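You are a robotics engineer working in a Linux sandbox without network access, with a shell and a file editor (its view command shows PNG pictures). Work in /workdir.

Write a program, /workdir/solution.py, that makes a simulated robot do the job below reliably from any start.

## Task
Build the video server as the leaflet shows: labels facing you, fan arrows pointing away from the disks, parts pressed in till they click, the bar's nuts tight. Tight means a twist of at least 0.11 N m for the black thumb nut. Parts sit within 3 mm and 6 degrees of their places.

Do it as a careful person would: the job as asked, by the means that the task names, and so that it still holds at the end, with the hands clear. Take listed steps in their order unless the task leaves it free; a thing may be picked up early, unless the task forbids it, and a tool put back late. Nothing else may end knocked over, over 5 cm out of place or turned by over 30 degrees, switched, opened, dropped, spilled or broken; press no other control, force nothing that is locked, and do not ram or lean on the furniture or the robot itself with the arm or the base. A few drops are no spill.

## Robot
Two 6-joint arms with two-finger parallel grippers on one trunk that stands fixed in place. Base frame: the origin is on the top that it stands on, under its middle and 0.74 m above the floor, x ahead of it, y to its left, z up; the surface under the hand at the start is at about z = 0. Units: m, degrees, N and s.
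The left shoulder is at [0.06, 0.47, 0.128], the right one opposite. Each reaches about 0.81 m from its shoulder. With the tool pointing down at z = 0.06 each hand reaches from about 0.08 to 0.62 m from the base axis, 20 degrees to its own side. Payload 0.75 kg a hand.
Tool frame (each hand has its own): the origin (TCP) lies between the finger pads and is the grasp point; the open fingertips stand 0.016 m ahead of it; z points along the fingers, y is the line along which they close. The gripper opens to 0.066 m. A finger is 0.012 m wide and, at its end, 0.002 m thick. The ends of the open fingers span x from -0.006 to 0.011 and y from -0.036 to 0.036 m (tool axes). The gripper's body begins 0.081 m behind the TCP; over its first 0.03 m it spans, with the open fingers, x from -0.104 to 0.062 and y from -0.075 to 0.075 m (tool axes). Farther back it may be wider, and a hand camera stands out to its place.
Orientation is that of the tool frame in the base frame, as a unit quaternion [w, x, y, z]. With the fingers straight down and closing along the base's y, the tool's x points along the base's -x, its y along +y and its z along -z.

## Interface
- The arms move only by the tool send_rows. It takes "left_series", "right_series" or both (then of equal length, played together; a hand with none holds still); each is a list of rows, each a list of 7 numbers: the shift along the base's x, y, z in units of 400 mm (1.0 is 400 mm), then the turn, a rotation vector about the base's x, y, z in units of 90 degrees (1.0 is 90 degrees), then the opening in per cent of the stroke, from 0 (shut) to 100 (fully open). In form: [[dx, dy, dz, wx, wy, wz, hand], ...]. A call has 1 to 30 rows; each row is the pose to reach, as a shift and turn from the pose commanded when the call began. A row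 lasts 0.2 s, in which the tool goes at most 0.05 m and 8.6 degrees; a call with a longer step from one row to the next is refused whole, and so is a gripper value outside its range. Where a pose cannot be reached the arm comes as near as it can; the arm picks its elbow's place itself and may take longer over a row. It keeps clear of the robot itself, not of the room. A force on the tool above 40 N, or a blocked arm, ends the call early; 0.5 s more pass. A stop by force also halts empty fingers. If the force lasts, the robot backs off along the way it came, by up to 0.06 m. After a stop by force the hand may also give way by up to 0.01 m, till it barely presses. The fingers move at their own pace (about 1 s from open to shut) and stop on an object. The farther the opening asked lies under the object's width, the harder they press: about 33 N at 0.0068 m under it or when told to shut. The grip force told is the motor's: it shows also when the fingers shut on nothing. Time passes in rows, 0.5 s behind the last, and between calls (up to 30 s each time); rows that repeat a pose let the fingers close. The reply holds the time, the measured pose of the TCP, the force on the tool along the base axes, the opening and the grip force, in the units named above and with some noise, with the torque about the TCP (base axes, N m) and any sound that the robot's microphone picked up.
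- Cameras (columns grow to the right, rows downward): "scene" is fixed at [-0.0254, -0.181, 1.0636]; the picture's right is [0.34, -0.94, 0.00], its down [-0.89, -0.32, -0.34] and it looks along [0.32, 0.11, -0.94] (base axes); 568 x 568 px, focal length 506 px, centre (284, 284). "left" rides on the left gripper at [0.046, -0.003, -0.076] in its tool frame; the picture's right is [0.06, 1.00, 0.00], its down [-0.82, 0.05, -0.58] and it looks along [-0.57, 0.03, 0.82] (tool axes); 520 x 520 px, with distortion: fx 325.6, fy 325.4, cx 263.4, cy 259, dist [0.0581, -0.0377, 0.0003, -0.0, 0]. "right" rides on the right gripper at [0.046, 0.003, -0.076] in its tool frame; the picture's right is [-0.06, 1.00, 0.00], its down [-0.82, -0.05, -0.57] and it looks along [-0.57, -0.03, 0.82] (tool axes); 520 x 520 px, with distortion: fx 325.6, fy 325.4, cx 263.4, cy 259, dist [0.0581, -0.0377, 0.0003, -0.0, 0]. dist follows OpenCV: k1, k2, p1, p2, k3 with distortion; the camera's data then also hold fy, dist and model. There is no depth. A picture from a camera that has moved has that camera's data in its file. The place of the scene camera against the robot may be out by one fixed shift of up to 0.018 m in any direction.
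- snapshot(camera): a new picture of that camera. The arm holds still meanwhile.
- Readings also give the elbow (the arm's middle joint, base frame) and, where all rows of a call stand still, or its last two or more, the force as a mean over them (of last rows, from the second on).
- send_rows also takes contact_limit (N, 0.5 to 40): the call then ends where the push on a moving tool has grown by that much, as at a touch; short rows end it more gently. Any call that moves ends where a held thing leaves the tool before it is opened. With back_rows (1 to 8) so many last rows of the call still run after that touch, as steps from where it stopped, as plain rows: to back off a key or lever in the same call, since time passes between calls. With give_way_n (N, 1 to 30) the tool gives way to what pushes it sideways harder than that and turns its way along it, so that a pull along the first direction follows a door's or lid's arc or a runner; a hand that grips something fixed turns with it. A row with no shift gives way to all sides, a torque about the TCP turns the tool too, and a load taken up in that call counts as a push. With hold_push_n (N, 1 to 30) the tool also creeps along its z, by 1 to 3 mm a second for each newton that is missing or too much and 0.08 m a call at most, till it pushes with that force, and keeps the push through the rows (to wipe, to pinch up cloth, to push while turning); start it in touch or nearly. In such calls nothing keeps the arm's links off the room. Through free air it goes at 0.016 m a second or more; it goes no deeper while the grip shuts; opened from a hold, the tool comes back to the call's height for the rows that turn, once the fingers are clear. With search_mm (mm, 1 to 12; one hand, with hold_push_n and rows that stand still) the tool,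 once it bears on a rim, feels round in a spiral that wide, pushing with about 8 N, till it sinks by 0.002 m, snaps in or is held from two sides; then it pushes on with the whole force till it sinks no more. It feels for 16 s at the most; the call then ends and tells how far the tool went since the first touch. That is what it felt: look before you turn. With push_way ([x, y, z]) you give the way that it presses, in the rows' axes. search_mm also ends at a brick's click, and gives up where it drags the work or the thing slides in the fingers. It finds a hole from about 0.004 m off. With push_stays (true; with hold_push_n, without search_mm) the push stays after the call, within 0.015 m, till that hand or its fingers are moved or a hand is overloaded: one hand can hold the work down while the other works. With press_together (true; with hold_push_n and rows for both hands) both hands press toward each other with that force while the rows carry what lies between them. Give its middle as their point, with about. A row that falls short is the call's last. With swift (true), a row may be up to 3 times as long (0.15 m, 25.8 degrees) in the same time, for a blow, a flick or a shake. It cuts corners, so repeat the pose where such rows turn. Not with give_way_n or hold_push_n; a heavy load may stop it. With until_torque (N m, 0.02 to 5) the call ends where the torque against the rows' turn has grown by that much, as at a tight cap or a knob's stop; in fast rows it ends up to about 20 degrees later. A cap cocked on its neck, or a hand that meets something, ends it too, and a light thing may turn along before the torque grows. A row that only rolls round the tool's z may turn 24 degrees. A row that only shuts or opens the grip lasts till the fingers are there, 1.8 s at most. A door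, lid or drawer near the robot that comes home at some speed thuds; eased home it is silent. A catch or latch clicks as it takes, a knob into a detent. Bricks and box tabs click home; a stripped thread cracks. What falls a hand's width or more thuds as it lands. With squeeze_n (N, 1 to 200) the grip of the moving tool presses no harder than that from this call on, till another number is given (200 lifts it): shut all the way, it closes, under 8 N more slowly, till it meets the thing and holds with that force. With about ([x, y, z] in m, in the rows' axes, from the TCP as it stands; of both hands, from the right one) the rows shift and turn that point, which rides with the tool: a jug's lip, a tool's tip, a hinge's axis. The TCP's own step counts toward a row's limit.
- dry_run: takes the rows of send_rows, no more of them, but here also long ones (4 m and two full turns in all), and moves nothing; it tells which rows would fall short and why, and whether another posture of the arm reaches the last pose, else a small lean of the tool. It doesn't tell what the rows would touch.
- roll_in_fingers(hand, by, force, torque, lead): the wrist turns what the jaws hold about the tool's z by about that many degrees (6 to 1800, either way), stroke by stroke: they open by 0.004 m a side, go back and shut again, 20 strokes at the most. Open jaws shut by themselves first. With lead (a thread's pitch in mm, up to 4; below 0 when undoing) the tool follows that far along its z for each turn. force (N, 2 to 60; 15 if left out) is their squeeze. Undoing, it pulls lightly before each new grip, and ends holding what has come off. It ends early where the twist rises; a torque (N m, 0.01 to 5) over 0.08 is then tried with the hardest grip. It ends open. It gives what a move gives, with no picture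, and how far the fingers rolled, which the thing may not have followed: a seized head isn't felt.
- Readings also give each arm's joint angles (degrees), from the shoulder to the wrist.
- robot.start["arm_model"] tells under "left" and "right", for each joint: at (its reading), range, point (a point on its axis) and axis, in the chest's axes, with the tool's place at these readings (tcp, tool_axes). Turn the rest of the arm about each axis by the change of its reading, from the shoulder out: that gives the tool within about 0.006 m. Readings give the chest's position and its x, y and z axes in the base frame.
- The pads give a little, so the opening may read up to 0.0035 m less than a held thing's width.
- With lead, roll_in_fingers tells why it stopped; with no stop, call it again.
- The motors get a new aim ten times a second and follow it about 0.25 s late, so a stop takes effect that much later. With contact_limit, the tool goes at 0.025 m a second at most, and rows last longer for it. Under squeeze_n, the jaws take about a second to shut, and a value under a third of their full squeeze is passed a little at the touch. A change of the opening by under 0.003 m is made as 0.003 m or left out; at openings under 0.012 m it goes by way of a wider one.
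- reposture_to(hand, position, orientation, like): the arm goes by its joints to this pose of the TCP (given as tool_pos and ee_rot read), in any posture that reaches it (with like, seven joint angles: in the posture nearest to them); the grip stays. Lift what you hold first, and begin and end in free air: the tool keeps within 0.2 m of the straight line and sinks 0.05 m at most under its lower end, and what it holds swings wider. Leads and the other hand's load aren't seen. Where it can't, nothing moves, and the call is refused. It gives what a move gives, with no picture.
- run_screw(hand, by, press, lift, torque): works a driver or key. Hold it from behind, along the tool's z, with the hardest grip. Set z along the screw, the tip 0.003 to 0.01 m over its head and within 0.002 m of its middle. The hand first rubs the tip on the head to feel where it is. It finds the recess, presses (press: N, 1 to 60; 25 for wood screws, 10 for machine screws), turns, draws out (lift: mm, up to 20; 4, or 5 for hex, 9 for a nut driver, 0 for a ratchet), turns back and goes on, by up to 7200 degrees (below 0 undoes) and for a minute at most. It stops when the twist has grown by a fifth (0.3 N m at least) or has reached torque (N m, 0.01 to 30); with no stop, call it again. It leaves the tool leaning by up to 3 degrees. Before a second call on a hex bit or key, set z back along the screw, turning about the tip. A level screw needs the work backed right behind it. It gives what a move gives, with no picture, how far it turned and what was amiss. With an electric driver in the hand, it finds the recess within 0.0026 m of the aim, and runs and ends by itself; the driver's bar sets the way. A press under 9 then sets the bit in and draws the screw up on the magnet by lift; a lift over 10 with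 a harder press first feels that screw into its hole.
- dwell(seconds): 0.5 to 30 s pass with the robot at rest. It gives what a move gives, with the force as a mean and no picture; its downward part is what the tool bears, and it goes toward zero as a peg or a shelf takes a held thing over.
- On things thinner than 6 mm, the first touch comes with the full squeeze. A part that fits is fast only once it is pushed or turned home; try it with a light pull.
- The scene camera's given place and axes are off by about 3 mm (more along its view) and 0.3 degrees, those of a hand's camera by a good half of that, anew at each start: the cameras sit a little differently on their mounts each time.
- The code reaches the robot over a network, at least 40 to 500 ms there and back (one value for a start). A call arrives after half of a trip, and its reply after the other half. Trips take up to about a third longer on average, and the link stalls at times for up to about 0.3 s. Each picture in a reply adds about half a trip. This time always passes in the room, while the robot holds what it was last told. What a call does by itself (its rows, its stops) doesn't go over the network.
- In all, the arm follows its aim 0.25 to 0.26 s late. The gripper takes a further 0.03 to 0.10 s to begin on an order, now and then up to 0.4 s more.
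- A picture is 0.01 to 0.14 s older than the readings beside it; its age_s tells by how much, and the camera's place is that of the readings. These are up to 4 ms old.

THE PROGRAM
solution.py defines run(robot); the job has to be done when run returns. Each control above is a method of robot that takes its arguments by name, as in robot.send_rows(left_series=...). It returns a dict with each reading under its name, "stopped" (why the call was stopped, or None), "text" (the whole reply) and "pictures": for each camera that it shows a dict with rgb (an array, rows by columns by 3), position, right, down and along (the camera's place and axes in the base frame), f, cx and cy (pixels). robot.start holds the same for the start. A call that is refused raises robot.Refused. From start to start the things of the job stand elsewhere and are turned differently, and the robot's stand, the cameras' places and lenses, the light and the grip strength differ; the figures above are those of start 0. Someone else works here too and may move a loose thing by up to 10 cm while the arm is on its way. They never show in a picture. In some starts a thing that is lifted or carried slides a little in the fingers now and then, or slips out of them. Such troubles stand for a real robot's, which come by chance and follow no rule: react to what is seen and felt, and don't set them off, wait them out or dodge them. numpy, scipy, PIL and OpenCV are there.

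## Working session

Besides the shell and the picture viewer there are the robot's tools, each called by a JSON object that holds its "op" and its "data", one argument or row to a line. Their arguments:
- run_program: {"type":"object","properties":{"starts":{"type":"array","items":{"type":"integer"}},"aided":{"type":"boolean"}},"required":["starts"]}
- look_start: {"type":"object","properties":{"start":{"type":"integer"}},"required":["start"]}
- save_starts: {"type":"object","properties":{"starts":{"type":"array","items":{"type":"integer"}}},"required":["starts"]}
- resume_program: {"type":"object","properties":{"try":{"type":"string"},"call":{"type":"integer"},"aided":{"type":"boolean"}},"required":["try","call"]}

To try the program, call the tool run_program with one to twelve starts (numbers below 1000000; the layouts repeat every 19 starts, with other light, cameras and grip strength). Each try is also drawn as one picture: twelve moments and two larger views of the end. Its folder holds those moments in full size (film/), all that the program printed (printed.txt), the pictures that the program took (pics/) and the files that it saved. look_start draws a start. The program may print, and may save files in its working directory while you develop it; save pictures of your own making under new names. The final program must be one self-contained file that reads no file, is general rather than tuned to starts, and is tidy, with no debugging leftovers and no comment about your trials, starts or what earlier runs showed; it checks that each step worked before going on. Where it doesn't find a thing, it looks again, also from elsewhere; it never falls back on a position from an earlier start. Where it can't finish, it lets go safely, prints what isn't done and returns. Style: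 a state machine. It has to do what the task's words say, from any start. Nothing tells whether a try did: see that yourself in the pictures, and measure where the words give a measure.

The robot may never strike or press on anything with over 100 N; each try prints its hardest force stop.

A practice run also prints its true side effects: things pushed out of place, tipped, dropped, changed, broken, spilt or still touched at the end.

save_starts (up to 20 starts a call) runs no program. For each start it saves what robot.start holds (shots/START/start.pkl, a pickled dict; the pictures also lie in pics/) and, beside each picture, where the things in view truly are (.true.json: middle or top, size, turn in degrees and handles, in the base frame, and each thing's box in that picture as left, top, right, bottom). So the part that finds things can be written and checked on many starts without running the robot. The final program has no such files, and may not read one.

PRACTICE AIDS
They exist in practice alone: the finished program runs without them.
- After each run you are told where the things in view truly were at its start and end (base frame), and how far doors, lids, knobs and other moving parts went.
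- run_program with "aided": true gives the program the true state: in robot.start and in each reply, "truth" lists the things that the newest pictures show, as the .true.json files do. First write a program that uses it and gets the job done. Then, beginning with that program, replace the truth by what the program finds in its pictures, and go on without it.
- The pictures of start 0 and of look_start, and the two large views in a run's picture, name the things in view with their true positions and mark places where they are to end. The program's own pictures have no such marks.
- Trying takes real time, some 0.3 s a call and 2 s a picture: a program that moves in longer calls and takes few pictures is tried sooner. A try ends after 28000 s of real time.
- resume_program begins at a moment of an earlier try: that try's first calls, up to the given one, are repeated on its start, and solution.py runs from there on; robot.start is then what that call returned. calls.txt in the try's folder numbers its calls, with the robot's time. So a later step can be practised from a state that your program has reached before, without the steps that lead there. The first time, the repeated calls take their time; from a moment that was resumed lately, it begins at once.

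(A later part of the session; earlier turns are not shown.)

```bash
cd /workdir; cat src/g_arm.py
```

```text
# ----------------------------------------------------------------------------
# An arm: moving it to where it is meant to be, and looking with its camera
# ----------------------------------------------------------------------------

class Trouble(Exception):
    """A step did not go as planned."""


def camera_pose(picture):
    pose = shift(*1000 * np.array(picture["position"]))
    pose[:3, :3] = Rotation.from_matrix(np.c_[picture["right"], picture["down"], picture["along"]]).as_matrix()
    return pose


class Encoder:
    """Turns a picture's camera pose, which is finer and newer than the last reading, into a
    reading. The two differ by a mount on the tool and by a shift in the base frame."""

    def __init__(self):
        self.rows, self.values, self.turns = [np.c_[np.zeros((3, 3)), 0.15 * np.eye(3)]], [np.zeros(3)], []

    def tool(self, reading, camera):
        self.rows.append(np.c_[reading[:3, :3], np.eye(3)])
        self.values.append(camera[:3, 3] - reading[:3, 3])
        self.turns.append(reading[:3, :3].T @ camera[:3, :3])
        places = np.linalg.lstsq(np.vstack(self.rows), np.concatenate(self.values), rcond=None)[0]
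        self.mount = shift(*places[:3])
        self.mount[:3, :3] = Rotation.from_matrix(self.turns).mean().as_matrix()
        return shift(*-places[3:]) @ camera @ inv(self.mount)


class Lag:
    """How far each joint stays behind its aim: a sag, and a friction band on the side of its
    last motion. Both grow with the arm's weight on the joint, and are learnt from the readings."""

    TYPICAL = np.array([[0, 0, 0.12, 0], [0, -1.5, 0.17, 0.8], [0, -1.35, 0.15, 0.62],
                        [0, -4.5, 0.1, 2], [0, -4.5, 0.15, 2], [0, -5, 0.14, 2]])
    NOISE = np.array([0.12, 0.14, 0.21, 0.14, 0.19, 0.18])
    GIVE = np.array([0.18, 0.18, 0.157, 0.62, 0.62, 0.62])
    PRESLIDE = 0.07

    def __init__(self, chain):
        self.chain, self.values = chain, self.TYPICAL.copy()
        self.covariance = np.array([spread(0.1, 0.01 + 0.22 * abs(sag), 0.04, 0.01 + 0.2 * band)
                                    for _, sag, _, band in self.TYPICAL])
        self.side, self.moved, self.weight = np.zeros(6), np.zeros(6), 0.0

    def terms(self, q, side):
        """What the values are multiplied by."""
        pose, points, axes = self.chain.links(q)
        elbow, wrist, hand = (np.cross(point - points, axes)[:, 2] / 1000
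                              for point in (points[2], points[3], apply(pose, (-10, 0, -100))))
        lever = hand + 0.3 * wrist + 0.5 * elbow * (np.arange(6) < 2)
        return np.c_[np.ones(6), lever, side, side * np.abs(lever)]

    def give(self, q, weight):
        """How much farther the aim has to lie for a weight between the fingers."""
        pose, points, axes = self.chain.links(q)
        return -self.GIVE * weight * np.cross(pose[:3, 3] - points, axes)[:, 2] / 1000

    def aim(self, q, side=np.zeros(6)):
        return q + self.give(q, self.weight) + (self.terms(q, side) * self.values).sum(1)

    def aims(self, q, path):
        aims, steps = [], np.diff([q, *path], axis=0)
        for step, goal in zip(steps, path):
            self.side = np.clip(self.side + step / self.PRESLIDE, -1, 1)
            aims.append(self.aim(goal, self.side))
        self.moved = np.abs(steps).sum(0)
        self.covariance[:, 0, 0] += min(0.015 + 0.001 * norm(self.moved), 0.06) ** 2
        return np.array(aims)

    def learn(self, q, aim):
        terms, misses = self.terms(q, self.side), aim - self.aim(q, self.side)
        for j in np.flatnonzero((np.abs(self.side) == 1) & (self.moved > 0.4) & (np.abs(misses) < 1)):
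            covariance = self.covariance[j]
            gain = covariance @ terms[j] / (terms[j] @ covariance @ terms[j] + self.NOISE[j] ** 2)
            self.values[j] += gain * misses[j]
            covariance -= np.outer(gain, terms[j] @ covariance)


class Arm:
    """All poses are true ones of the tool, in the kit's frame."""

    HOME = np.array([10.0, -25.0, 105.0, 0.0, 100.0, 0.0])
    EFFORT = np.array([1, 1, 1, 0.7, 0.7, 0.5])
    SWEET_SPOT = 17

    def __init__(self, robot, side, world):
        self.robot, self.side, self.world, self.chain = robot, side, world, Chain(side)
        self.lag, self.opening, self.load, self.clicked = Lag(self.chain), STROKE, None, False
        self.read(robot.start)
        self.encoder = Encoder()
        self.encoder.tool(self.reading, camera_pose(robot.start["pictures"][side]))
        self.mount, self.patch = self.encoder.mount, np.eye(4)
        self.calibration = Calibration(self.chain, world.stand.pose, self.mount)
        self.aim = None

    # Readings and kinematics

    def read(self, reply):
        w, x, y, z = reply[self.side + "_ee_rot"]
        self.reading = shift(*1000 * np.array(reply[self.side + "_tool_pos"]))
        self.reading[:3, :3] = Rotation.from_quat([x, y, z, w]).as_matrix()
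        q = self.chain.joints(self.reading)
        self.q = q if np.isfinite(q).all() else np.delete(reply[self.side + "_joint angles"], 2)
        self.width = 1000 * reply[self.side + "_width"]
        self.clicked |= any(word in reply.get("heard", "") for word in ("snap", "click"))
        self.reply = reply

    def pose_at(self, q):
        return self.patch @ self.calibration.camera(q) @ inv(self.mount)

    @property
    def pose(self):
        return self.pose_at(self.q)

    def joints(self, poses):
        return self.calibration.joints(inv(self.patch) @ poses @ self.mount)

    def slack(self, q):
        """How many degrees these postures are from the arm's limits; below 0 if beyond."""
        ends = np.minimum(q - self.chain.LOW, self.chain.HIGH - q).min(-1) - 2.5
        folded = 106 + 0.3 * np.maximum(150 - np.abs(q[..., 5]), 0) - q[..., 4]
        return np.nan_to_num(np.min([ends, folded, q[..., 2] - self.chain.CRANK - 9], 0), nan=-1)

    # Motion

    def sync(self, aim):
        """Sets the commanded pose outright, as needed after the robot has altered it."""
        pose = self.chain.tool(aim)
        x, y, z, w = Rotation.from_matrix(pose[:3, :3]).as_quat().tolist()
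        self.read(self.robot.reposture_to(hand=self.side, position=(pose[:3, 3] / 1000).tolist(),
                                          orientation=[w, x, y, z]))
        self.aim = aim

    def play(self, aims, **options):
        """Sends joint aims as rows. Returns why they were stopped, if they were."""
        if self.aim is None:
            self.sync(self.lag.aim(self.q))
        smooth = [self.aim]
        for aim in aims:
            gap, angle = gap_between(self.chain.tool(smooth[-1]), self.chain.tool(aim))
            smooth += list(np.linspace(smooth[-1], aim, 2 + int(max(gap / 49, angle / 8.4)))[1:])
        for first in range(1, len(smooth), 30):
            origin, chunk = self.chain.tool(self.aim), smooth[first:first + 30]
            rows = [[*(step_between(origin, self.chain.tool(aim)) / np.repeat([400, 90], 3)).tolist(),
                     float(np.clip(100 * self.opening / STROKE, 0, 100))] for aim in chunk]
            self.read(self.robot.send_rows(**{self.side + "_series": rows}, **options))
            self.aim = chunk[-1]
            if self.reply["stopped"] or "short" in self.reply["text"]:
                self.aim = None
                return self.reply["stopped"] or "fell short"

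    def paced(self, path, speed):
        """Rows along a fine path of postures, starting and ending gently."""
        poses = self.chain.tool(path)
        gaps = norm(np.diff(poses[:, :3, 3], axis=0), axis=1) / (0.2 * speed)
        angles = deg(norm(np.diff(poses[:, :3, :3], axis=0), axis=(1, 2))) / 2 ** 0.5 / min(7.6, 1 + speed / 12)
        length = np.r_[0, np.cumsum(np.maximum(gaps, angles) + 1e-9)]
        rows = 1
        while True:
            pace = np.minimum(np.minimum(np.arange(1, rows + 1), np.arange(rows, 0, -1)) * 0.4 + (speed < 70), 1)
            if pace.sum() >= length[-1]:
                marks = np.cumsum(pace) / pace.sum() * length[-1]
                return [np.array([np.interp(mark, length, joint) for joint in path.T]) for mark in marks]
            rows += 1

    def line(self, start, goal):
        """Postures along the straight way between two poses."""
        step = step_between(start, goal)
        path = self.joints(np.array([nudged(start, step * t) for t in np.linspace(0, 1, 12)]))
        if not np.isfinite(path).all():
            raise Trouble("the way is out of reach")
        return path

    def follow(self, legs, free=True, settle=2, **options):
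        """Runs legs of (path, speed). Free motion teaches the lag and must not be stopped."""
        rows = [row for path, speed in legs for row in self.paced(path, speed)]
        aims = self.lag.aims(self.q, rows + rows[-1:] * settle)
        stopped = self.play(aims, **options)
        if stopped and free:
            raise Trouble("the arm was stopped: " + stopped)
        if free:
            self.lag.learn(self.q, self.aim)
        return stopped

    def slide(self, goal, speed=60, **options):
        return self.follow([(self.line(self.pose, goal), speed)], **options)

    def settle_at(self, goal, tolerance=0.7):
        """Goes to a pose, and again if it lands too far beside it."""
        for attempt in range(4):
            self.slide(shift(z=0.4 * (2 - attempt)) @ goal, 60)
            miss = step_between(goal, self.pose)
            if norm(miss[:2]) < tolerance * (1 + 0.2 * attempt):
                break

    def press(self, goal, force):
        """Goes to a pose and leans on it, by aiming each joint as far beyond as it will give."""
        rows = self.paced(self.line(self.pose, goal), 40)
        aims, q = list(self.lag.aims(self.q, rows)), rows[-1]
        give = self.lag.give(q, -force)
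        side = np.where(np.abs(give) > 0.3, np.sign(give), self.lag.side)
        shares = [*np.linspace(0, 1, 2 + int(force / 5))[1:], 1, 1]
        return self.play(aims + [self.lag.aim(q, side) + share * give for share in shares])

    def push(self, force, seconds=0.6, **options):
        """Lets the robot press straight down, with the rows standing still."""
        rows = [[0.0] * 6 + [100 * self.opening / STROKE]] * round(seconds / 0.2)
        way = (self.reading @ inv(self.pose))[:3, :3] @ -Z
        self.read(self.robot.send_rows(**{self.side + "_series": rows}, hold_push_n=force,
                                       push_way=way.tolist(), **options))
        self.aim = None

    def relax(self):
        """Takes all force off what the hand touches."""
        if self.aim is None:
            self.sync(self.lag.aim(self.q))
        else:
            self.play(np.linspace(self.aim, self.lag.aim(self.q), 3)[1:])

    def grip(self, opening):
        self.opening = min(opening, STROKE)
        return self.play([self.lag.aim(self.q) if self.aim is None else self.aim])

    def roll(self, angle, torque, pace=23.9):
        """Turns the hand about its own axis until the torque is met. Returns whether it was."""
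        if self.aim is None:
            self.relax()
        axis = self.chain.tool(self.aim)[:3, 2]
        turns = [0, *np.linspace(0, angle, 1 + int(np.ceil(abs(angle) / pace)))[1:], angle]
        rows = [[0.0, 0.0, 0.0, *(axis * t / 90).tolist(), 100 * self.opening / STROKE] for t in turns]
        self.read(self.robot.send_rows(**{self.side + "_series": rows}, until_torque=torque))
        self.aim = self.aim + np.eye(6)[5] * self.chain.sign * angle
        if self.reply["stopped"] or "short" in self.reply["text"]:
            self.aim = None
        return "torque" in (self.reply["stopped"] or "")

    # Finding a way

    def clear(self, q, relief, ease=TRAVEL):
        """Whether the arm, with its load, is clear of everything in these postures."""
        poses = self.pose_at(q)
        free = relief.admits(poses, max(self.opening, self.width), ease)
        if self.load:
            free &= relief.above(poses @ self.load.in_hand, self.load.kind.skin, 3, 8) > 0
        _, joints, _ = self.chain.links(q + self.calibration.offsets)
        forearm = apply(self.calibration.base, np.linspace(joints[:, 2], joints[:, 3], 8))
        heights = relief.height(forearm[..., 0], forearm[..., 1], 5)
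        return free & (forearm[..., 2] - 45 > heights).all(0)

    def route(self, start, goal):
        """The shortest clear way between two postures: straight, or by raised ones."""
        relief = self.world.relief(self.load)
        lift = np.array([0, -1, 0, 0, 1, 0])

        def raised(q):
            return [np.clip(q + k * lift, self.chain.LOW + 3, self.chain.HIGH - 3) for k in (5, 10, 18, 30)]

        def fine(a, b):
            return np.linspace(a, b, 3 + int(np.abs(a - b) @ [1, 1, 0.8, 0.4, 0.4, 0.25]))

        def length(way):
            return sum(12 + norm((a - b) * self.EFFORT) for a, b in zip(way, way[1:]))

        @functools.cache
        def passable(a, b):
            blocked = ~self.clear(fine(np.array(a), np.array(b)), relief)
            if a == tuple(start):
                blocked &= ~np.logical_and.accumulate(blocked & (np.arange(len(blocked)) < 3))
            return not blocked[:-1].any()

        ups, downs = raised(start), raised(goal)
        vias = [[], *([q] for q in ups + downs), *([a, b] for a in ups for b in downs),
                *([a, np.r_[middle[0], self.HOME[1:5], middle[5]], b] for a in ups[1::2] for b in downs[1::2]
                  for middle in [(a + b) / 2])]
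        for way in sorted(([start, *via, goal] for via in vias), key=length):
            if all(passable(tuple(a), tuple(b)) for a, b in zip(way, way[1:])):
                return [fine(a, b) for a, b in zip(way, way[1:])]
        raise Trouble("there is no clear way")

    def over(self, pose, least):
        """The lowest posture straight above a pose from which the arm can travel."""
        q = self.joints(np.array([shift(z=height) @ pose for height in np.arange(least, 160, 8)]))
        q = q[np.logical_and.accumulate(self.slack(q) > -2)]
        if not len(q):
            raise Trouble("there is no room above")
        free = self.clear(q, self.world.relief(self.load))
        return q[free.argmax() if free.any() else -1]

    def way_up(self, least):
        """The leg that takes the hand out from between things."""
        return self.line(self.pose, self.pose_at(self.over(self.pose, least))), 90

    def travel(self, goal, *before):
        """Goes to a posture through free air, after the given legs."""
        start = before[-1][0][-1] if before else self.q
        self.follow([*before, *((path, 220) for path in self.route(start, goal))])
        self.patch = np.eye(4)

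    def park(self):
        if np.abs(self.q - self.HOME).max() > 5:
            self.travel(self.HOME)

    # Sight

    def snap(self):
        picture = self.robot.snapshot(camera=self.side)["pictures"][self.side]
        q = self.q = self.chain.joints(self.encoder.tool(self.reading, camera_pose(picture)))
        if self.load:
            self.load.pose = self.pose @ self.load.in_hand
        view = View(picture, self.patch @ self.calibration.camera(q), self.world.bodies(),
                    [Body(finger_mask(round(self.width)), inv(self.mount))])
        view.q = q
        return view

    def register(self, view):
        """Lays a view on the kit's edges. Returns the fit, if it can be trusted."""
        view.pose = expected = self.calibration.camera(view.q)
        fit = align([view], self.world.kit, expected[:3, 3], self.calibration.doubt(view.q), move_views=True)
        if fit.share > 0.35 and fit.count > 25:
            return fit
        view.pose = expected

    def look(self):
        """A picture, with its pose corrected by the kit. It also teaches the calibration."""
        self.patch = np.eye(4)
        view = self.snap()
        fit = self.register(view)
        if fit:
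            self.calibration.add(view.q, nudged(view.pose, fit.bias), fit.information)
            self.patch = view.pose @ inv(self.calibration.camera(view.q))
        return view

    def vantage(self, point, distance, dislike=lambda ways: 0, slants=(0, 15, 30, 45), near=None):
        """A posture from which the camera sees the point. Dislike rates the ways of looking."""
        circle = np.arange(0, 360, 22.5)
        slant, azimuth, roll = (a.ravel() for a in np.meshgrid(slants, circle, circle))
        cameras = np.tile(np.eye(4), (len(slant), 1, 1))
        cameras[:, :3, :3] = spin(2, azimuth) @ spin(1, 180 - slant) @ spin(2, roll)
        ways = cameras[:, :3, 2].copy()
        cameras[:, :3, 3] = point - distance * ways
        q = self.calibration.joints(cameras @ rx(-self.SWEET_SPOT))
        cost = norm((q - (self.q if near is None else near)) * self.EFFORT, axis=1) + 0.6 * slant + dislike(ways)
        order = np.flatnonzero((self.slack(q) > 0) & ((slant > 0) | (azimuth == 0)))
        order = order[np.argsort(cost[order])]
        relief, screen = self.world.relief(self.load), self.world.relief(self.load, *self.world.unsurveyed)
        sight = np.outer(np.linspace(0, distance - 25, 80), Z)
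        for first in range(0, len(order), 24):
            ids = order[first:first + 24]
            ids = ids[self.clear(q[ids], relief) & (screen.above(cameras[ids], sight) > 0)]
            if len(ids):
                return q[ids[0]]
        raise Trouble("there is no place to look from")

    def find_kit(self):
        """The first sighting of the kit, which is told by its two green boards."""
        for k in range(6):
            self.travel(self.vantage(np.array([10.0, 0, 20]) + 30 * (k % 3) * self.chain.sign * Y, 340,
                                     lambda ways: 90 * norm(ways - rz(25 * (k % 2))[:3, :3] @ [0.4, 0, -0.9], axis=1)))
            view = self.snap()
            for pose in [inv(place) @ view.pose for place in green_places(view)]:
                view.pose = pose
                pivot = view.on_level(view.centre - [0, 100], PCB)
                align([view], self.world.kit, pivot, spread(9, 9, 7, 2.5, 2.5, 2.5), move_views=True, finest=2)
                fit = align([view], self.world.kit, view.pose[:3, 3], spread(3, 3, 3, 0.7, 0.7, 0.7), move_views=True)
                if fit.share > 0.42:
                    self.calibration.add(view.q, view.pose, fit.information)
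                    self.world.stand.pose = self.calibration.base
                    return view
        raise Trouble("the kit is not to be seen")

    def find_fingers(self, views):
        """Corrects the camera's place on the hand by the open fingers in some pictures."""
        fingers = Body(fingertip_shape(self.width), np.eye(4))
        views = [copy.copy(view) for view in views]
        for view in views:
            view.pose, view.scenery, view.riders = self.mount, [BACKDROP], []
        fit = align(views, [fingers], self.mount[:3, 3], spread(1.8, 1.4, 2.2, 0.15, 0.15, 0.15))
        if fit.share > 0.3:
            self.mount = inv(fingers.pose) @ self.mount


def green_places(view):
    """Poses of the kit that lay its boards on the green in a picture, the best first."""
    pitch = 6.0
    xs, ys = np.arange(-330, 330, pitch), np.arange(-420, 420, pitch)
    points = np.stack(np.meshgrid(xs, ys, [PCB], indexing="ij"), -1).reshape(-1, 3)
    colours = view.colours(view.project(points).reshape(len(xs), len(ys), 2), 1.5)
    shown = view.sees(view.scene()[-1:], points).reshape(len(xs), len(ys))
    green = colours[..., 1] > 1.25 * np.maximum(colours[..., 0], colours[..., 2]) + 2
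    evidence = (shown * np.where(green, 1, -0.25)).astype(np.float32)
    grid = np.stack(np.meshgrid(np.arange(-162, 163, pitch), np.arange(-240, 241, pitch), indexing="ij"), -1)
    peaks = []
    for yaw in (-12, -6, 0, 6, 12):
        x, y = np.moveaxis(grid @ rz(yaw)[:2, :2], -1, 0)
        pattern = np.full(x.shape, -0.7, np.float32)
        for (x0, x1), (y0, y1) in (MAINBOARD, BACKPLANE):
            pattern[(x > x0) & (x < x1) & (y > y0) & (y < y1)] = 1
        score = cv2.filter2D(evidence, -1, pattern, borderType=cv2.BORDER_CONSTANT)
        peaks += [(score[i, j] * (1 - abs(yaw) / 200), xs[i], ys[j], yaw)
                  for i, j in np.argwhere((score == cv2.dilate(score, np.ones((15, 15)))) & (score > 0))]
    places = []
    for _, x, y, yaw in sorted(peaks, reverse=True):
        if all(norm(place[:2, 3] - (x, y)) > 40 for place in places):
            places.append(shift(x, y) @ rz(yaw))
    return places[:3]
```

```bash
cd /workdir; cat src/i_finding.py src/j_planning.py
```

```text
# ----------------------------------------------------------------------------
# Finding the parts in pictures
# ----------------------------------------------------------------------------

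PITCH = 2.0
CELLS = np.stack(np.meshgrid(np.arange(-340, 440, PITCH), np.arange(-660, 520, PITCH), [0.0], indexing="ij"), -1)[:, :, 0]
TONES = np.array([[1 / 3, 1 / 3, 1 / 3], [1.4, -1.4, 0], [0.7, 0.7, -1.4]], np.float32)


def tone(colours):
    """Brightness and hue of colours, on a scale where light adds."""
    return np.log(np.asarray(colours, np.float32) + 6) @ TONES.T


def blurred(values, weights, size):
    """The weighted mean round each cell, and the weight that went into it."""
    def box_blur(image):
        return cv2.blur(cv2.blur(image.astype(np.float32), (size, size)), (size, size))
    total = box_blur(weights)
    if values.ndim > weights.ndim:
        weights, total = weights[..., None], total[..., None]
    return box_blur(values * weights) / (total + 1e-3), total


def peaks_of(image, size, least):
    return np.argwhere((image == cv2.dilate(image, np.ones((size, size)))) & (image > least))


class Ground:
    """The bare table and tray as a picture shows them, seen from above and freed from the light."""

    def __init__(self, view, world):
        self.view, eye = view, view.pose[:3, 3]
        reach, rough = np.clip(2.1 * eye[2], 330, 520), CELLS[::6, ::6]
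        i, j = np.nonzero(view.inside(view.project(rough)) & (norm(rough - eye, axis=2) < reach))
        self.window = np.s_[6 * i.min(initial=60):6 * i.max(initial=61), 6 * j.min(initial=90):6 * j.max(initial=91)]
        self.points = points = CELLS[self.window].copy()
        points[..., 2] = world.floor(points)
        pixels = view.project(points)
        shown = view.inside(pixels, 3) & (norm(points - eye, axis=2) < reach)
        shown[shown] = view.sees(view.scene(), points[shown], 0.06)
        self.colours = tone(view.colours(pixels, 1.0))
        self.shown, self.change = np.zeros_like(shown), np.zeros_like(self.colours)
        self.bare = np.where(points[..., 2:] > 0, tone(BOARD), tone(TABLE))
        change = self.colours - self.bare
        for level in (0, BOARD_TOP):
            mask = cv2.erode((shown & (points[..., 2] == level)).astype(np.uint8), np.ones((3, 3))) > 0
            usual = mask & (norm(change[..., 1:], axis=2) < 0.45)
            if usual.sum() < 100:
                continue
            light = typical = np.median(change[usual], axis=0)
            for scatter in (0.3, 0.2):
                weights = mask * np.exp(-0.5 * ((change - light) ** 2).sum(2) / scatter ** 2)
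                light = typical + blurred(change - typical, weights, 35)[0]
            self.shown |= mask
            self.change[mask] = (change - light)[mask]

    def patches(self, kind):
        """The patches that have this sort's colour and about its size: how clearly, and where."""
        way = tone(kind.colour) - self.bare
        along = (self.change * way).sum(2) / (way * way).sum(2)
        aside = norm(self.change - np.clip(along, 0, 1.6)[..., None] * way, axis=2)
        likeness = np.clip(along, 0, 1) * np.exp(-0.5 * (aside / (0.2 + 0.3 * norm(way, axis=2))) ** 2)
        size = int(np.sort(kind.size)[1] / PITCH / 3) * 2 + 1
        (inner, seen), (outer, _) = blurred(likeness, self.shown, size), blurred(likeness, self.shown, 3 * size)
        contrast = (inner - outer) * np.minimum(2 * seen, 1)
        return [(contrast[tuple(spot)], self, likeness, spot) for spot in peaks_of(contrast, 2 * size + 1, 0.13)]

    def outline_guesses(self, kind, likeness, spot):
        """How well the sort's outline covers a patch, and the poses in which it does best."""
        point, reach = self.points[tuple(spot)], int(0.3 * kind.size.max() / PITCH) + 2
        half = int(0.8 * kind.size.max() / PITCH) + 6
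        shown, coloured = (cv2.getRectSubPix(np.pad(image.astype(np.float32), 1), (2 * (half + reach) + 1,) * 2,
                                             (spot[1] + 1.0, spot[0] + 1.0))
                           for image in (self.shown, likeness * self.shown))
        guesses = []
        for attitude in kind.outlines:
            corners = apply(attitude, kind.shape.corners)
            pose = placed(attitude, point - Z * corners[:, 2].min())
            corners = self.view.on_level(self.view.project(corners + pose[:3, 3]), point[2])[:, :2] - point[:2]
            middle = (corners.min(0) + corners.max(0)) / 2
            inside = np.zeros((2 * half + 1,) * 2, np.uint8)
            for solid in np.split(np.rint(8 * ((corners - middle) / PITCH + half)).astype(np.int32), kind.shape.starts[1:]):
                cv2.fillConvexPoly(inside, cv2.convexHull(solid[:, ::-1]), 1, shift=3)
            rim = cv2.dilate(inside, np.ones((7, 7))) - inside
            (filled, area), (spilt, border) = ([cv2.matchTemplate(image, mask.astype(np.float32), cv2.TM_CCORR)
                                                for image in (coloured, shown)] for mask in (inside, rim))
            score = filled / (0.75 * area + 0.25 * inside.sum() + 1) - spilt / (border + 1)
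            best = np.unravel_index(score.argmax(), score.shape)
            guesses.append((score[best], shift(*(np.array(best) - reach) * PITCH - middle) @ pose))
        guesses.sort(key=lambda guess: -guess[0])
        poses = []
        for score, pose in guesses:
            rivals = sum(np.allclose(np.abs(pose[2, :3]), np.abs(other[2, :3])) for other in poses)
            if score > guesses[0][0] - (0.25, 0.1, 0.06, -1)[rivals]:
                poses.append(pose)
        return guesses[0][0], self.view, poses

    def hole_guesses(self):
        """Poses of the heat sink, which has the tray's colour, by the two dark holes in its lugs."""
        ring = np.pad(np.zeros((3, 3), np.uint8), 1, constant_values=1)
        depth = (cv2.erode(self.colours[..., 0], ring) - self.colours[..., 0]) * self.shown
        spots = tuple(peaks_of(depth, 5, 0.25).T)
        pixels = self.view.project(self.points[spots])
        for level in (0, BOARD_TOP):
            holes = self.view.on_level(pixels, level + 7.5)
            for i, j in np.argwhere(np.triu(np.abs(norm(holes[:, None] - holes, axis=2) - 2 * PIN_SPAN) < 3)):
                pose = shift(*(holes[i] + holes[j]) / 2 + 6.5 * Z) @ rz(yaw_of(holes[i] - holes[j]) + 90)
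                yield min(depth[spots][[i, j]]), self.view, [pose]


def best_views(views, part, count=3):
    """The views that show most of a part."""
    points = apply(part.pose, part.kind.skin[::max(1, len(part.kind.skin) // 60)])

    def worth(view):
        pixels = view.project(points)
        if not view.inside(pixels).any():
            return 0
        seen = view.sees([body for body in view.scene() if body is not part], points, 2).mean()
        return seen ** 2 * cv2.contourArea(cv2.convexHull(pixels.astype(np.float32))) ** 0.5

    rated = sorted(((worth(view), k) for k, view in enumerate(views)), reverse=True)
    return [views[k] for value, k in rated[:count] if value > 0.25 * rated[0][0]]


def hue_agreement(part, views):
    """How well the pictures agree with the part's colours, from 0 to 1."""
    points, misses = apply(part.pose, 0.85 * part.kind.skin[::max(1, len(part.kind.skin) // 80)]), []
    for view in views:
        pixels = view.project(points)
        _, hit, expected = view.cast(view.scene([part]), view.slopes(pixels))
        shown = view.inside(pixels) & (hit == 0)
        if shown.any():
            misses += list(norm((tone(view.colours(pixels[shown], 1.0)) - tone(expected[shown]))[:, 1:], axis=1))
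    return 1 / (1 + (np.median(misses) / (0.6 + 0.3 * norm(tone(part.kind.colour)[1:]))) ** 4) if misses else 0


def rate(part, fit, views):
    part.share = fit.share * min(fit.count / 20, 1) * hue_agreement(part, views)
    return part.share


def fit_part(part, views, world, doubt):
    """Lays a resting part on its edges; doubt is how far it may be off, in mm."""
    if part.carrier:
        prior = spread(0.3, 0.4, 0.3, 0.4, 0.4, 0.3)
    else:
        part.pose = world.settled(part.kind, part.pose)
        tilt = 0.5 + (np.abs(part.pose[2, :3]).max() < 0.999) * (1 + doubt / 3)
        prior = spread(doubt, doubt, 0.2 + tilt / 2, tilt, tilt, min(10, deg(1.6 * doubt / part.kind.size.max())))
    return rate(part, align(views, [part], part.pose[:3, 3], prior), views)


def tell_twins(part):
    """Turns a part so that its marks agree with its pictures. Returns the likelier poses."""
    poses = [part.pose @ twin for twin in part.kind.twins]
    evidence = np.zeros(len(poses))
    for view in part.views if len(poses) > 1 else ():
        for k, part.pose in enumerate(poses):
            edges = Edges(view, view.scene([part]), [part], part.pose[:3, 3], reach=1.5, marks_only=True)
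            if edges.count:
                evidence[k] += edges.weight @ (edges.likeness.max(1) - 0.5)
    order = np.argsort(-evidence)
    part.pose, part.evidence = poses[order[0]], evidence[order]
    poses = [poses[k] for k in order if evidence[k] > evidence.max() - 6]
    part.turned_right = len(poses) == 1
    return poses


class Finder:
    """Searches pictures for the parts that are missing."""

    def __init__(self, world):
        self.world = world

    def missing(self):
        wanted = collections.Counter(kind for kind, _ in STEPS)
        return wanted - collections.Counter(part.kind for part in self.world.parts)

    def search(self, views):
        for kind in self.missing():
            self.keep(self.in_racks(kind, views))
        grounds = [Ground(view, self.world) for view in views]
        for kind, count in sorted(self.missing().items(), key=lambda item: -item[0].size.prod()):
            if kind.ups:
                self.keep(self.on_ground(kind, grounds, count))
        return grounds

    def keep(self, parts):
        for part in sorted(parts, key=lambda part: -part.share):
            if part.kind in self.missing() and part.share > part.kind.least_share and not any(
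                    norm(part.pose[:3, 3] - other.pose[:3, 3]) < (part.kind.size.min() + other.kind.size.min()) / 2
                    for other in self.world.parts):
                self.world.parts.append(part)
                for view in part.views:
                    view.scenery.append(part)

    def confirm(self, part, views):
        part.views = best_views(views, part, 6)
        if part.views and part.share > 0.6 * part.kind.least_share:
            tell_twins(part)
            fit_part(part, part.views[:3], self.world, 2)
        return part

    def in_racks(self, kind, views):
        for rack in kind.racks:
            part = Part(kind, self.world.tray.pose @ rack, self.world.tray)
            fit_part(part, best_views(views, part, 2), self.world, 0)
            yield self.confirm(part, views)

    def sightings(self, kind, grounds, count):
        if kind is HEAT_SINK:
            return [guess for ground in grounds for guess in ground.hole_guesses()]
        patches = sorted((patch for ground in grounds for patch in ground.patches(kind)), key=lambda patch: -patch[0])
        points, sightings = [], []
        for _, ground, likeness, spot in patches:
            point = ground.points[tuple(spot)]
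            if (len(points) < 6 + 5 * count and ground.view.sees(self.world.parts, point[None])[0]
                    and sum(norm(point - other) < 0.7 * kind.size.max() for other in points) < 2):
                points.append(point)
                sightings.append(ground.outline_guesses(kind, likeness, spot))
        return sightings

    def on_ground(self, kind, grounds, count):
        views, sure, parts = [ground.view for ground in grounds], [], []
        for score, view, poses in sorted(self.sightings(kind, grounds, count), key=lambda sighting: -sighting[0]):
            if len(parts) < 4 + 3 * count and score > 0.2 and view.sees(sure, poses[0][None, :3, 3], 0)[0]:
                guesses = [Part(kind, pose) for pose in poses]
                shown = best_views(views, guesses[0], 2) or [view]
                best = max(guesses, key=lambda guess: fit_part(guess, shown, self.world, 2 + kind.size.max() / 25))
                parts.append(self.confirm(best, views))
                sure += [best] * int(best.share > kind.least_share + 0.15)
                if len(sure) == count:
                    break
        return parts


# ----------------------------------------------------------------------------
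# Planning grips, and resting places between them
# ----------------------------------------------------------------------------

Transfer = collections.namedtuple("Transfer", "arm grip width start target role cost")
FINGER_ROOM = 8.0


def free_spots(world, relief, arms, part):
    """A few places on the table or the tray with room for a part, handy for the arms."""
    grid = np.stack(np.meshgrid(np.arange(-240, 300, 20.0), np.arange(-480, 400, 20.0), [0.0]), -1).reshape(-1, 3)
    grid[:, 2] = world.floor(grid)
    circle = spin(2, np.arange(0, 360, 20.0))[:, :, 0]
    disc = grid[:, None] + np.vstack([circle * (part.kind.size.max() / 2 + 4) * k for k in (0.3, 0.65, 1)])
    flat = (relief.height(disc[..., 0], disc[..., 1], 3) == grid[:, 2:]) & (world.floor(disc) == grid[:, 2:])
    grid = grid[flat.all(1)]
    ring = grid[:, None] + np.vstack([circle * radius for radius in (60, 110)])
    crowding = np.minimum(relief.height(ring[..., 0], ring[..., 1], 4), 100).mean(1)
    spots = []
    for arm in arms:
        reach = norm((grid - apply(arm.calibration.base, arm.chain.shoulder))[:, :2], axis=1)
        chosen = []
        for spot in grid[np.argsort(np.abs(reach - 380) + 3 * crowding + 0.1 * norm(grid - part.pose[:3, 3], axis=1))]:
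            if len(chosen) < 4 and all(norm(spot - other) > 70 for other in chosen):
                chosen.append(spot)
        spots += chosen
    return spots


class Planner:
    """Rates every grip of each arm at each pose of a part: where it is, in its seat and at
    rest on free spots. Clearance is checked only along the best chain of transfers."""

    REGRASP, GOOD_ENOUGH = 6.0, 16.0

    def __init__(self, world, arms, part, seat):
        self.world, self.arms, self.part, self.kind = world, arms, part, part.kind
        self.relief = world.relief(part)
        self.grips, self.widths = self.kind.grips, self.kind.widths
        self.holder = next((arm for arm in arms if arm.load is part), None)
        if self.holder:
            self.grips = np.concatenate([self.grips, [inv(part.in_hand)]])
            self.widths = np.append(self.widths, self.holder.width + 1)
        self.poses, self.roles = np.zeros((0, 4, 4)), np.zeros(0, str)
        self.costs, self.checked = np.zeros((0, len(arms), len(self.grips)), np.float32), set()
        self.add(part.pose @ self.kind.alike, "start", 70)
        self.add(seat @ self.kind.alike, "seat", self.kind.fitting.lean)

    def add(self, poses, role, lean):
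        upward = np.einsum("nj,gjk->ngk", poses[:, 2], self.grips)
        tilt, slope = deg(np.arccos(np.clip(-upward[..., 2], -1, 1))), deg(np.arcsin(np.abs(upward[..., 1]).clip(0, 1)))
        n, g = np.nonzero((tilt < lean + 0.5) & (slope < 22))
        tools = poses[n] @ self.grips[g]
        awkward = (1 + (role == "seat")) * (tilt[n, g] / 30) ** 2 + (slope[n, g] / 10) ** 2 + 0.5 * (self.widths[g] > 55)
        costs = np.full((len(poses), *self.costs.shape[1:]), np.inf, np.float32)
        for k, arm in enumerate(self.arms):
            q = arm.joints(np.array([tools, shift(z=self.kind.fitting.entry + 30) @ tools]))
            slack, bend = arm.slack(q).min(0), q[0, :, 2] - Chain.CRANK
            strain = np.maximum(55 - bend, 0) ** 2 / 100 + np.maximum(10 - slack, 0) / 4 + np.abs(q[0, :, 5]) / 400
            costs[n, k, g] = np.where(slack > 1, strain + awkward, np.inf)
        self.poses, self.costs = np.concatenate([self.poses, poses]), np.concatenate([self.costs, costs])
        self.roles = np.append(self.roles, [role] * len(poses))

    def check(self, node, k):
        """Strikes out the grips at one pose for which there is no room."""
        self.checked.add((node, k))
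        costs = self.costs[node, k]
        for width in set(self.widths[np.isfinite(costs)]):
            ids = np.flatnonzero(np.isfinite(costs) & (self.widths == width))
            tools, opening = self.poses[node] @ self.grips[ids], min(width + FINGER_ROOM, STROKE)
            fits = self.relief.admits(tools, opening, TIGHT) & self.relief.admits(tools, width, TIGHT)
            costs[ids] += np.where(fits, 1.5 * ~self.relief.admits(tools, opening, ROOMY), np.inf)

    def chain(self):
        """The cheapest transfers, as (from, arm, grip, to), with their cost."""
        arrive = np.where(self.roles == "seat", 0, np.inf).astype(np.float32)
        between = (self.roles == "rack") | (self.roles == "spot")
        for _ in range(3):
            holding = (self.costs + arrive[:, None, None]).min(0)
            leave = (self.costs + holding).min((1, 2))
            arrive = np.where(between, leave + self.REGRASP, arrive)
        holding = (self.costs + arrive[:, None, None]).min(0)
        node = np.where(self.roles == "start", (self.costs + holding).min((1, 2)), np.inf).argmin()
        transfers, total = [], np.inf
        while not transfers or between[node]:
            if self.holder and not transfers:
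                k, g = self.arms.index(self.holder), len(self.grips) - 1
                cost = holding[k, g]
            else:
                k, g = np.unravel_index((self.costs[node] + holding).argmin(), holding.shape)
                cost = self.costs[node, k, g] + holding[k, g]
            if cost == np.inf:
                break
            total = total if transfers else cost
            transfers.append((node, k, g, (self.costs[:, k, g] + arrive).argmin()))
            node = transfers[-1][3]
        return transfers, total

    def solve(self):
        for _ in range(150):
            transfers, cost = self.chain()
            unchecked = {(node, k) for start, k, _, end in transfers for node in (start, end)} - self.checked
            if not unchecked:
                return transfers, cost
            for node, k in unchecked:
                self.check(node, k)
        return [], np.inf

    def rests(self):
        """Poses in which the part can be put down: in an empty rack, or on a free spot."""
        others = [part.pose[:3, 3] for part in self.world.parts if part is not self.part]
        racks = [rack for rack in (self.world.tray.pose @ rack for rack in self.kind.racks)
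                 if all(norm(rack[:3, 3] - other) > 20 for other in others)]
        self.add(np.array([rack @ same for rack in racks for same in self.kind.alike]).reshape(-1, 4, 4), "rack", 56)
        attitudes = [yaw @ upright(up) for up in self.kind.ups for yaw in ROUND_TURNS]
        heights = [-apply(attitude, self.kind.shape.corners)[:, 2].min() for attitude in attitudes]
        self.add(np.array([placed(attitude, spot + height * Z)
                           for spot in free_spots(self.world, self.relief, self.arms, self.part)
                           for attitude, height in zip(attitudes, heights)]).reshape(-1, 4, 4), "spot", 56)

    def first_transfer(self):
        transfers, cost = self.solve()
        if cost > self.GOOD_ENOUGH:
            self.rests()
            transfers, cost = self.solve()
        if transfers:
            start, k, g, end = transfers[0]
            return Transfer(self.arms[k], self.grips[g], self.widths[g], self.poses[start], self.poses[end],
                            self.roles[end], cost)
```

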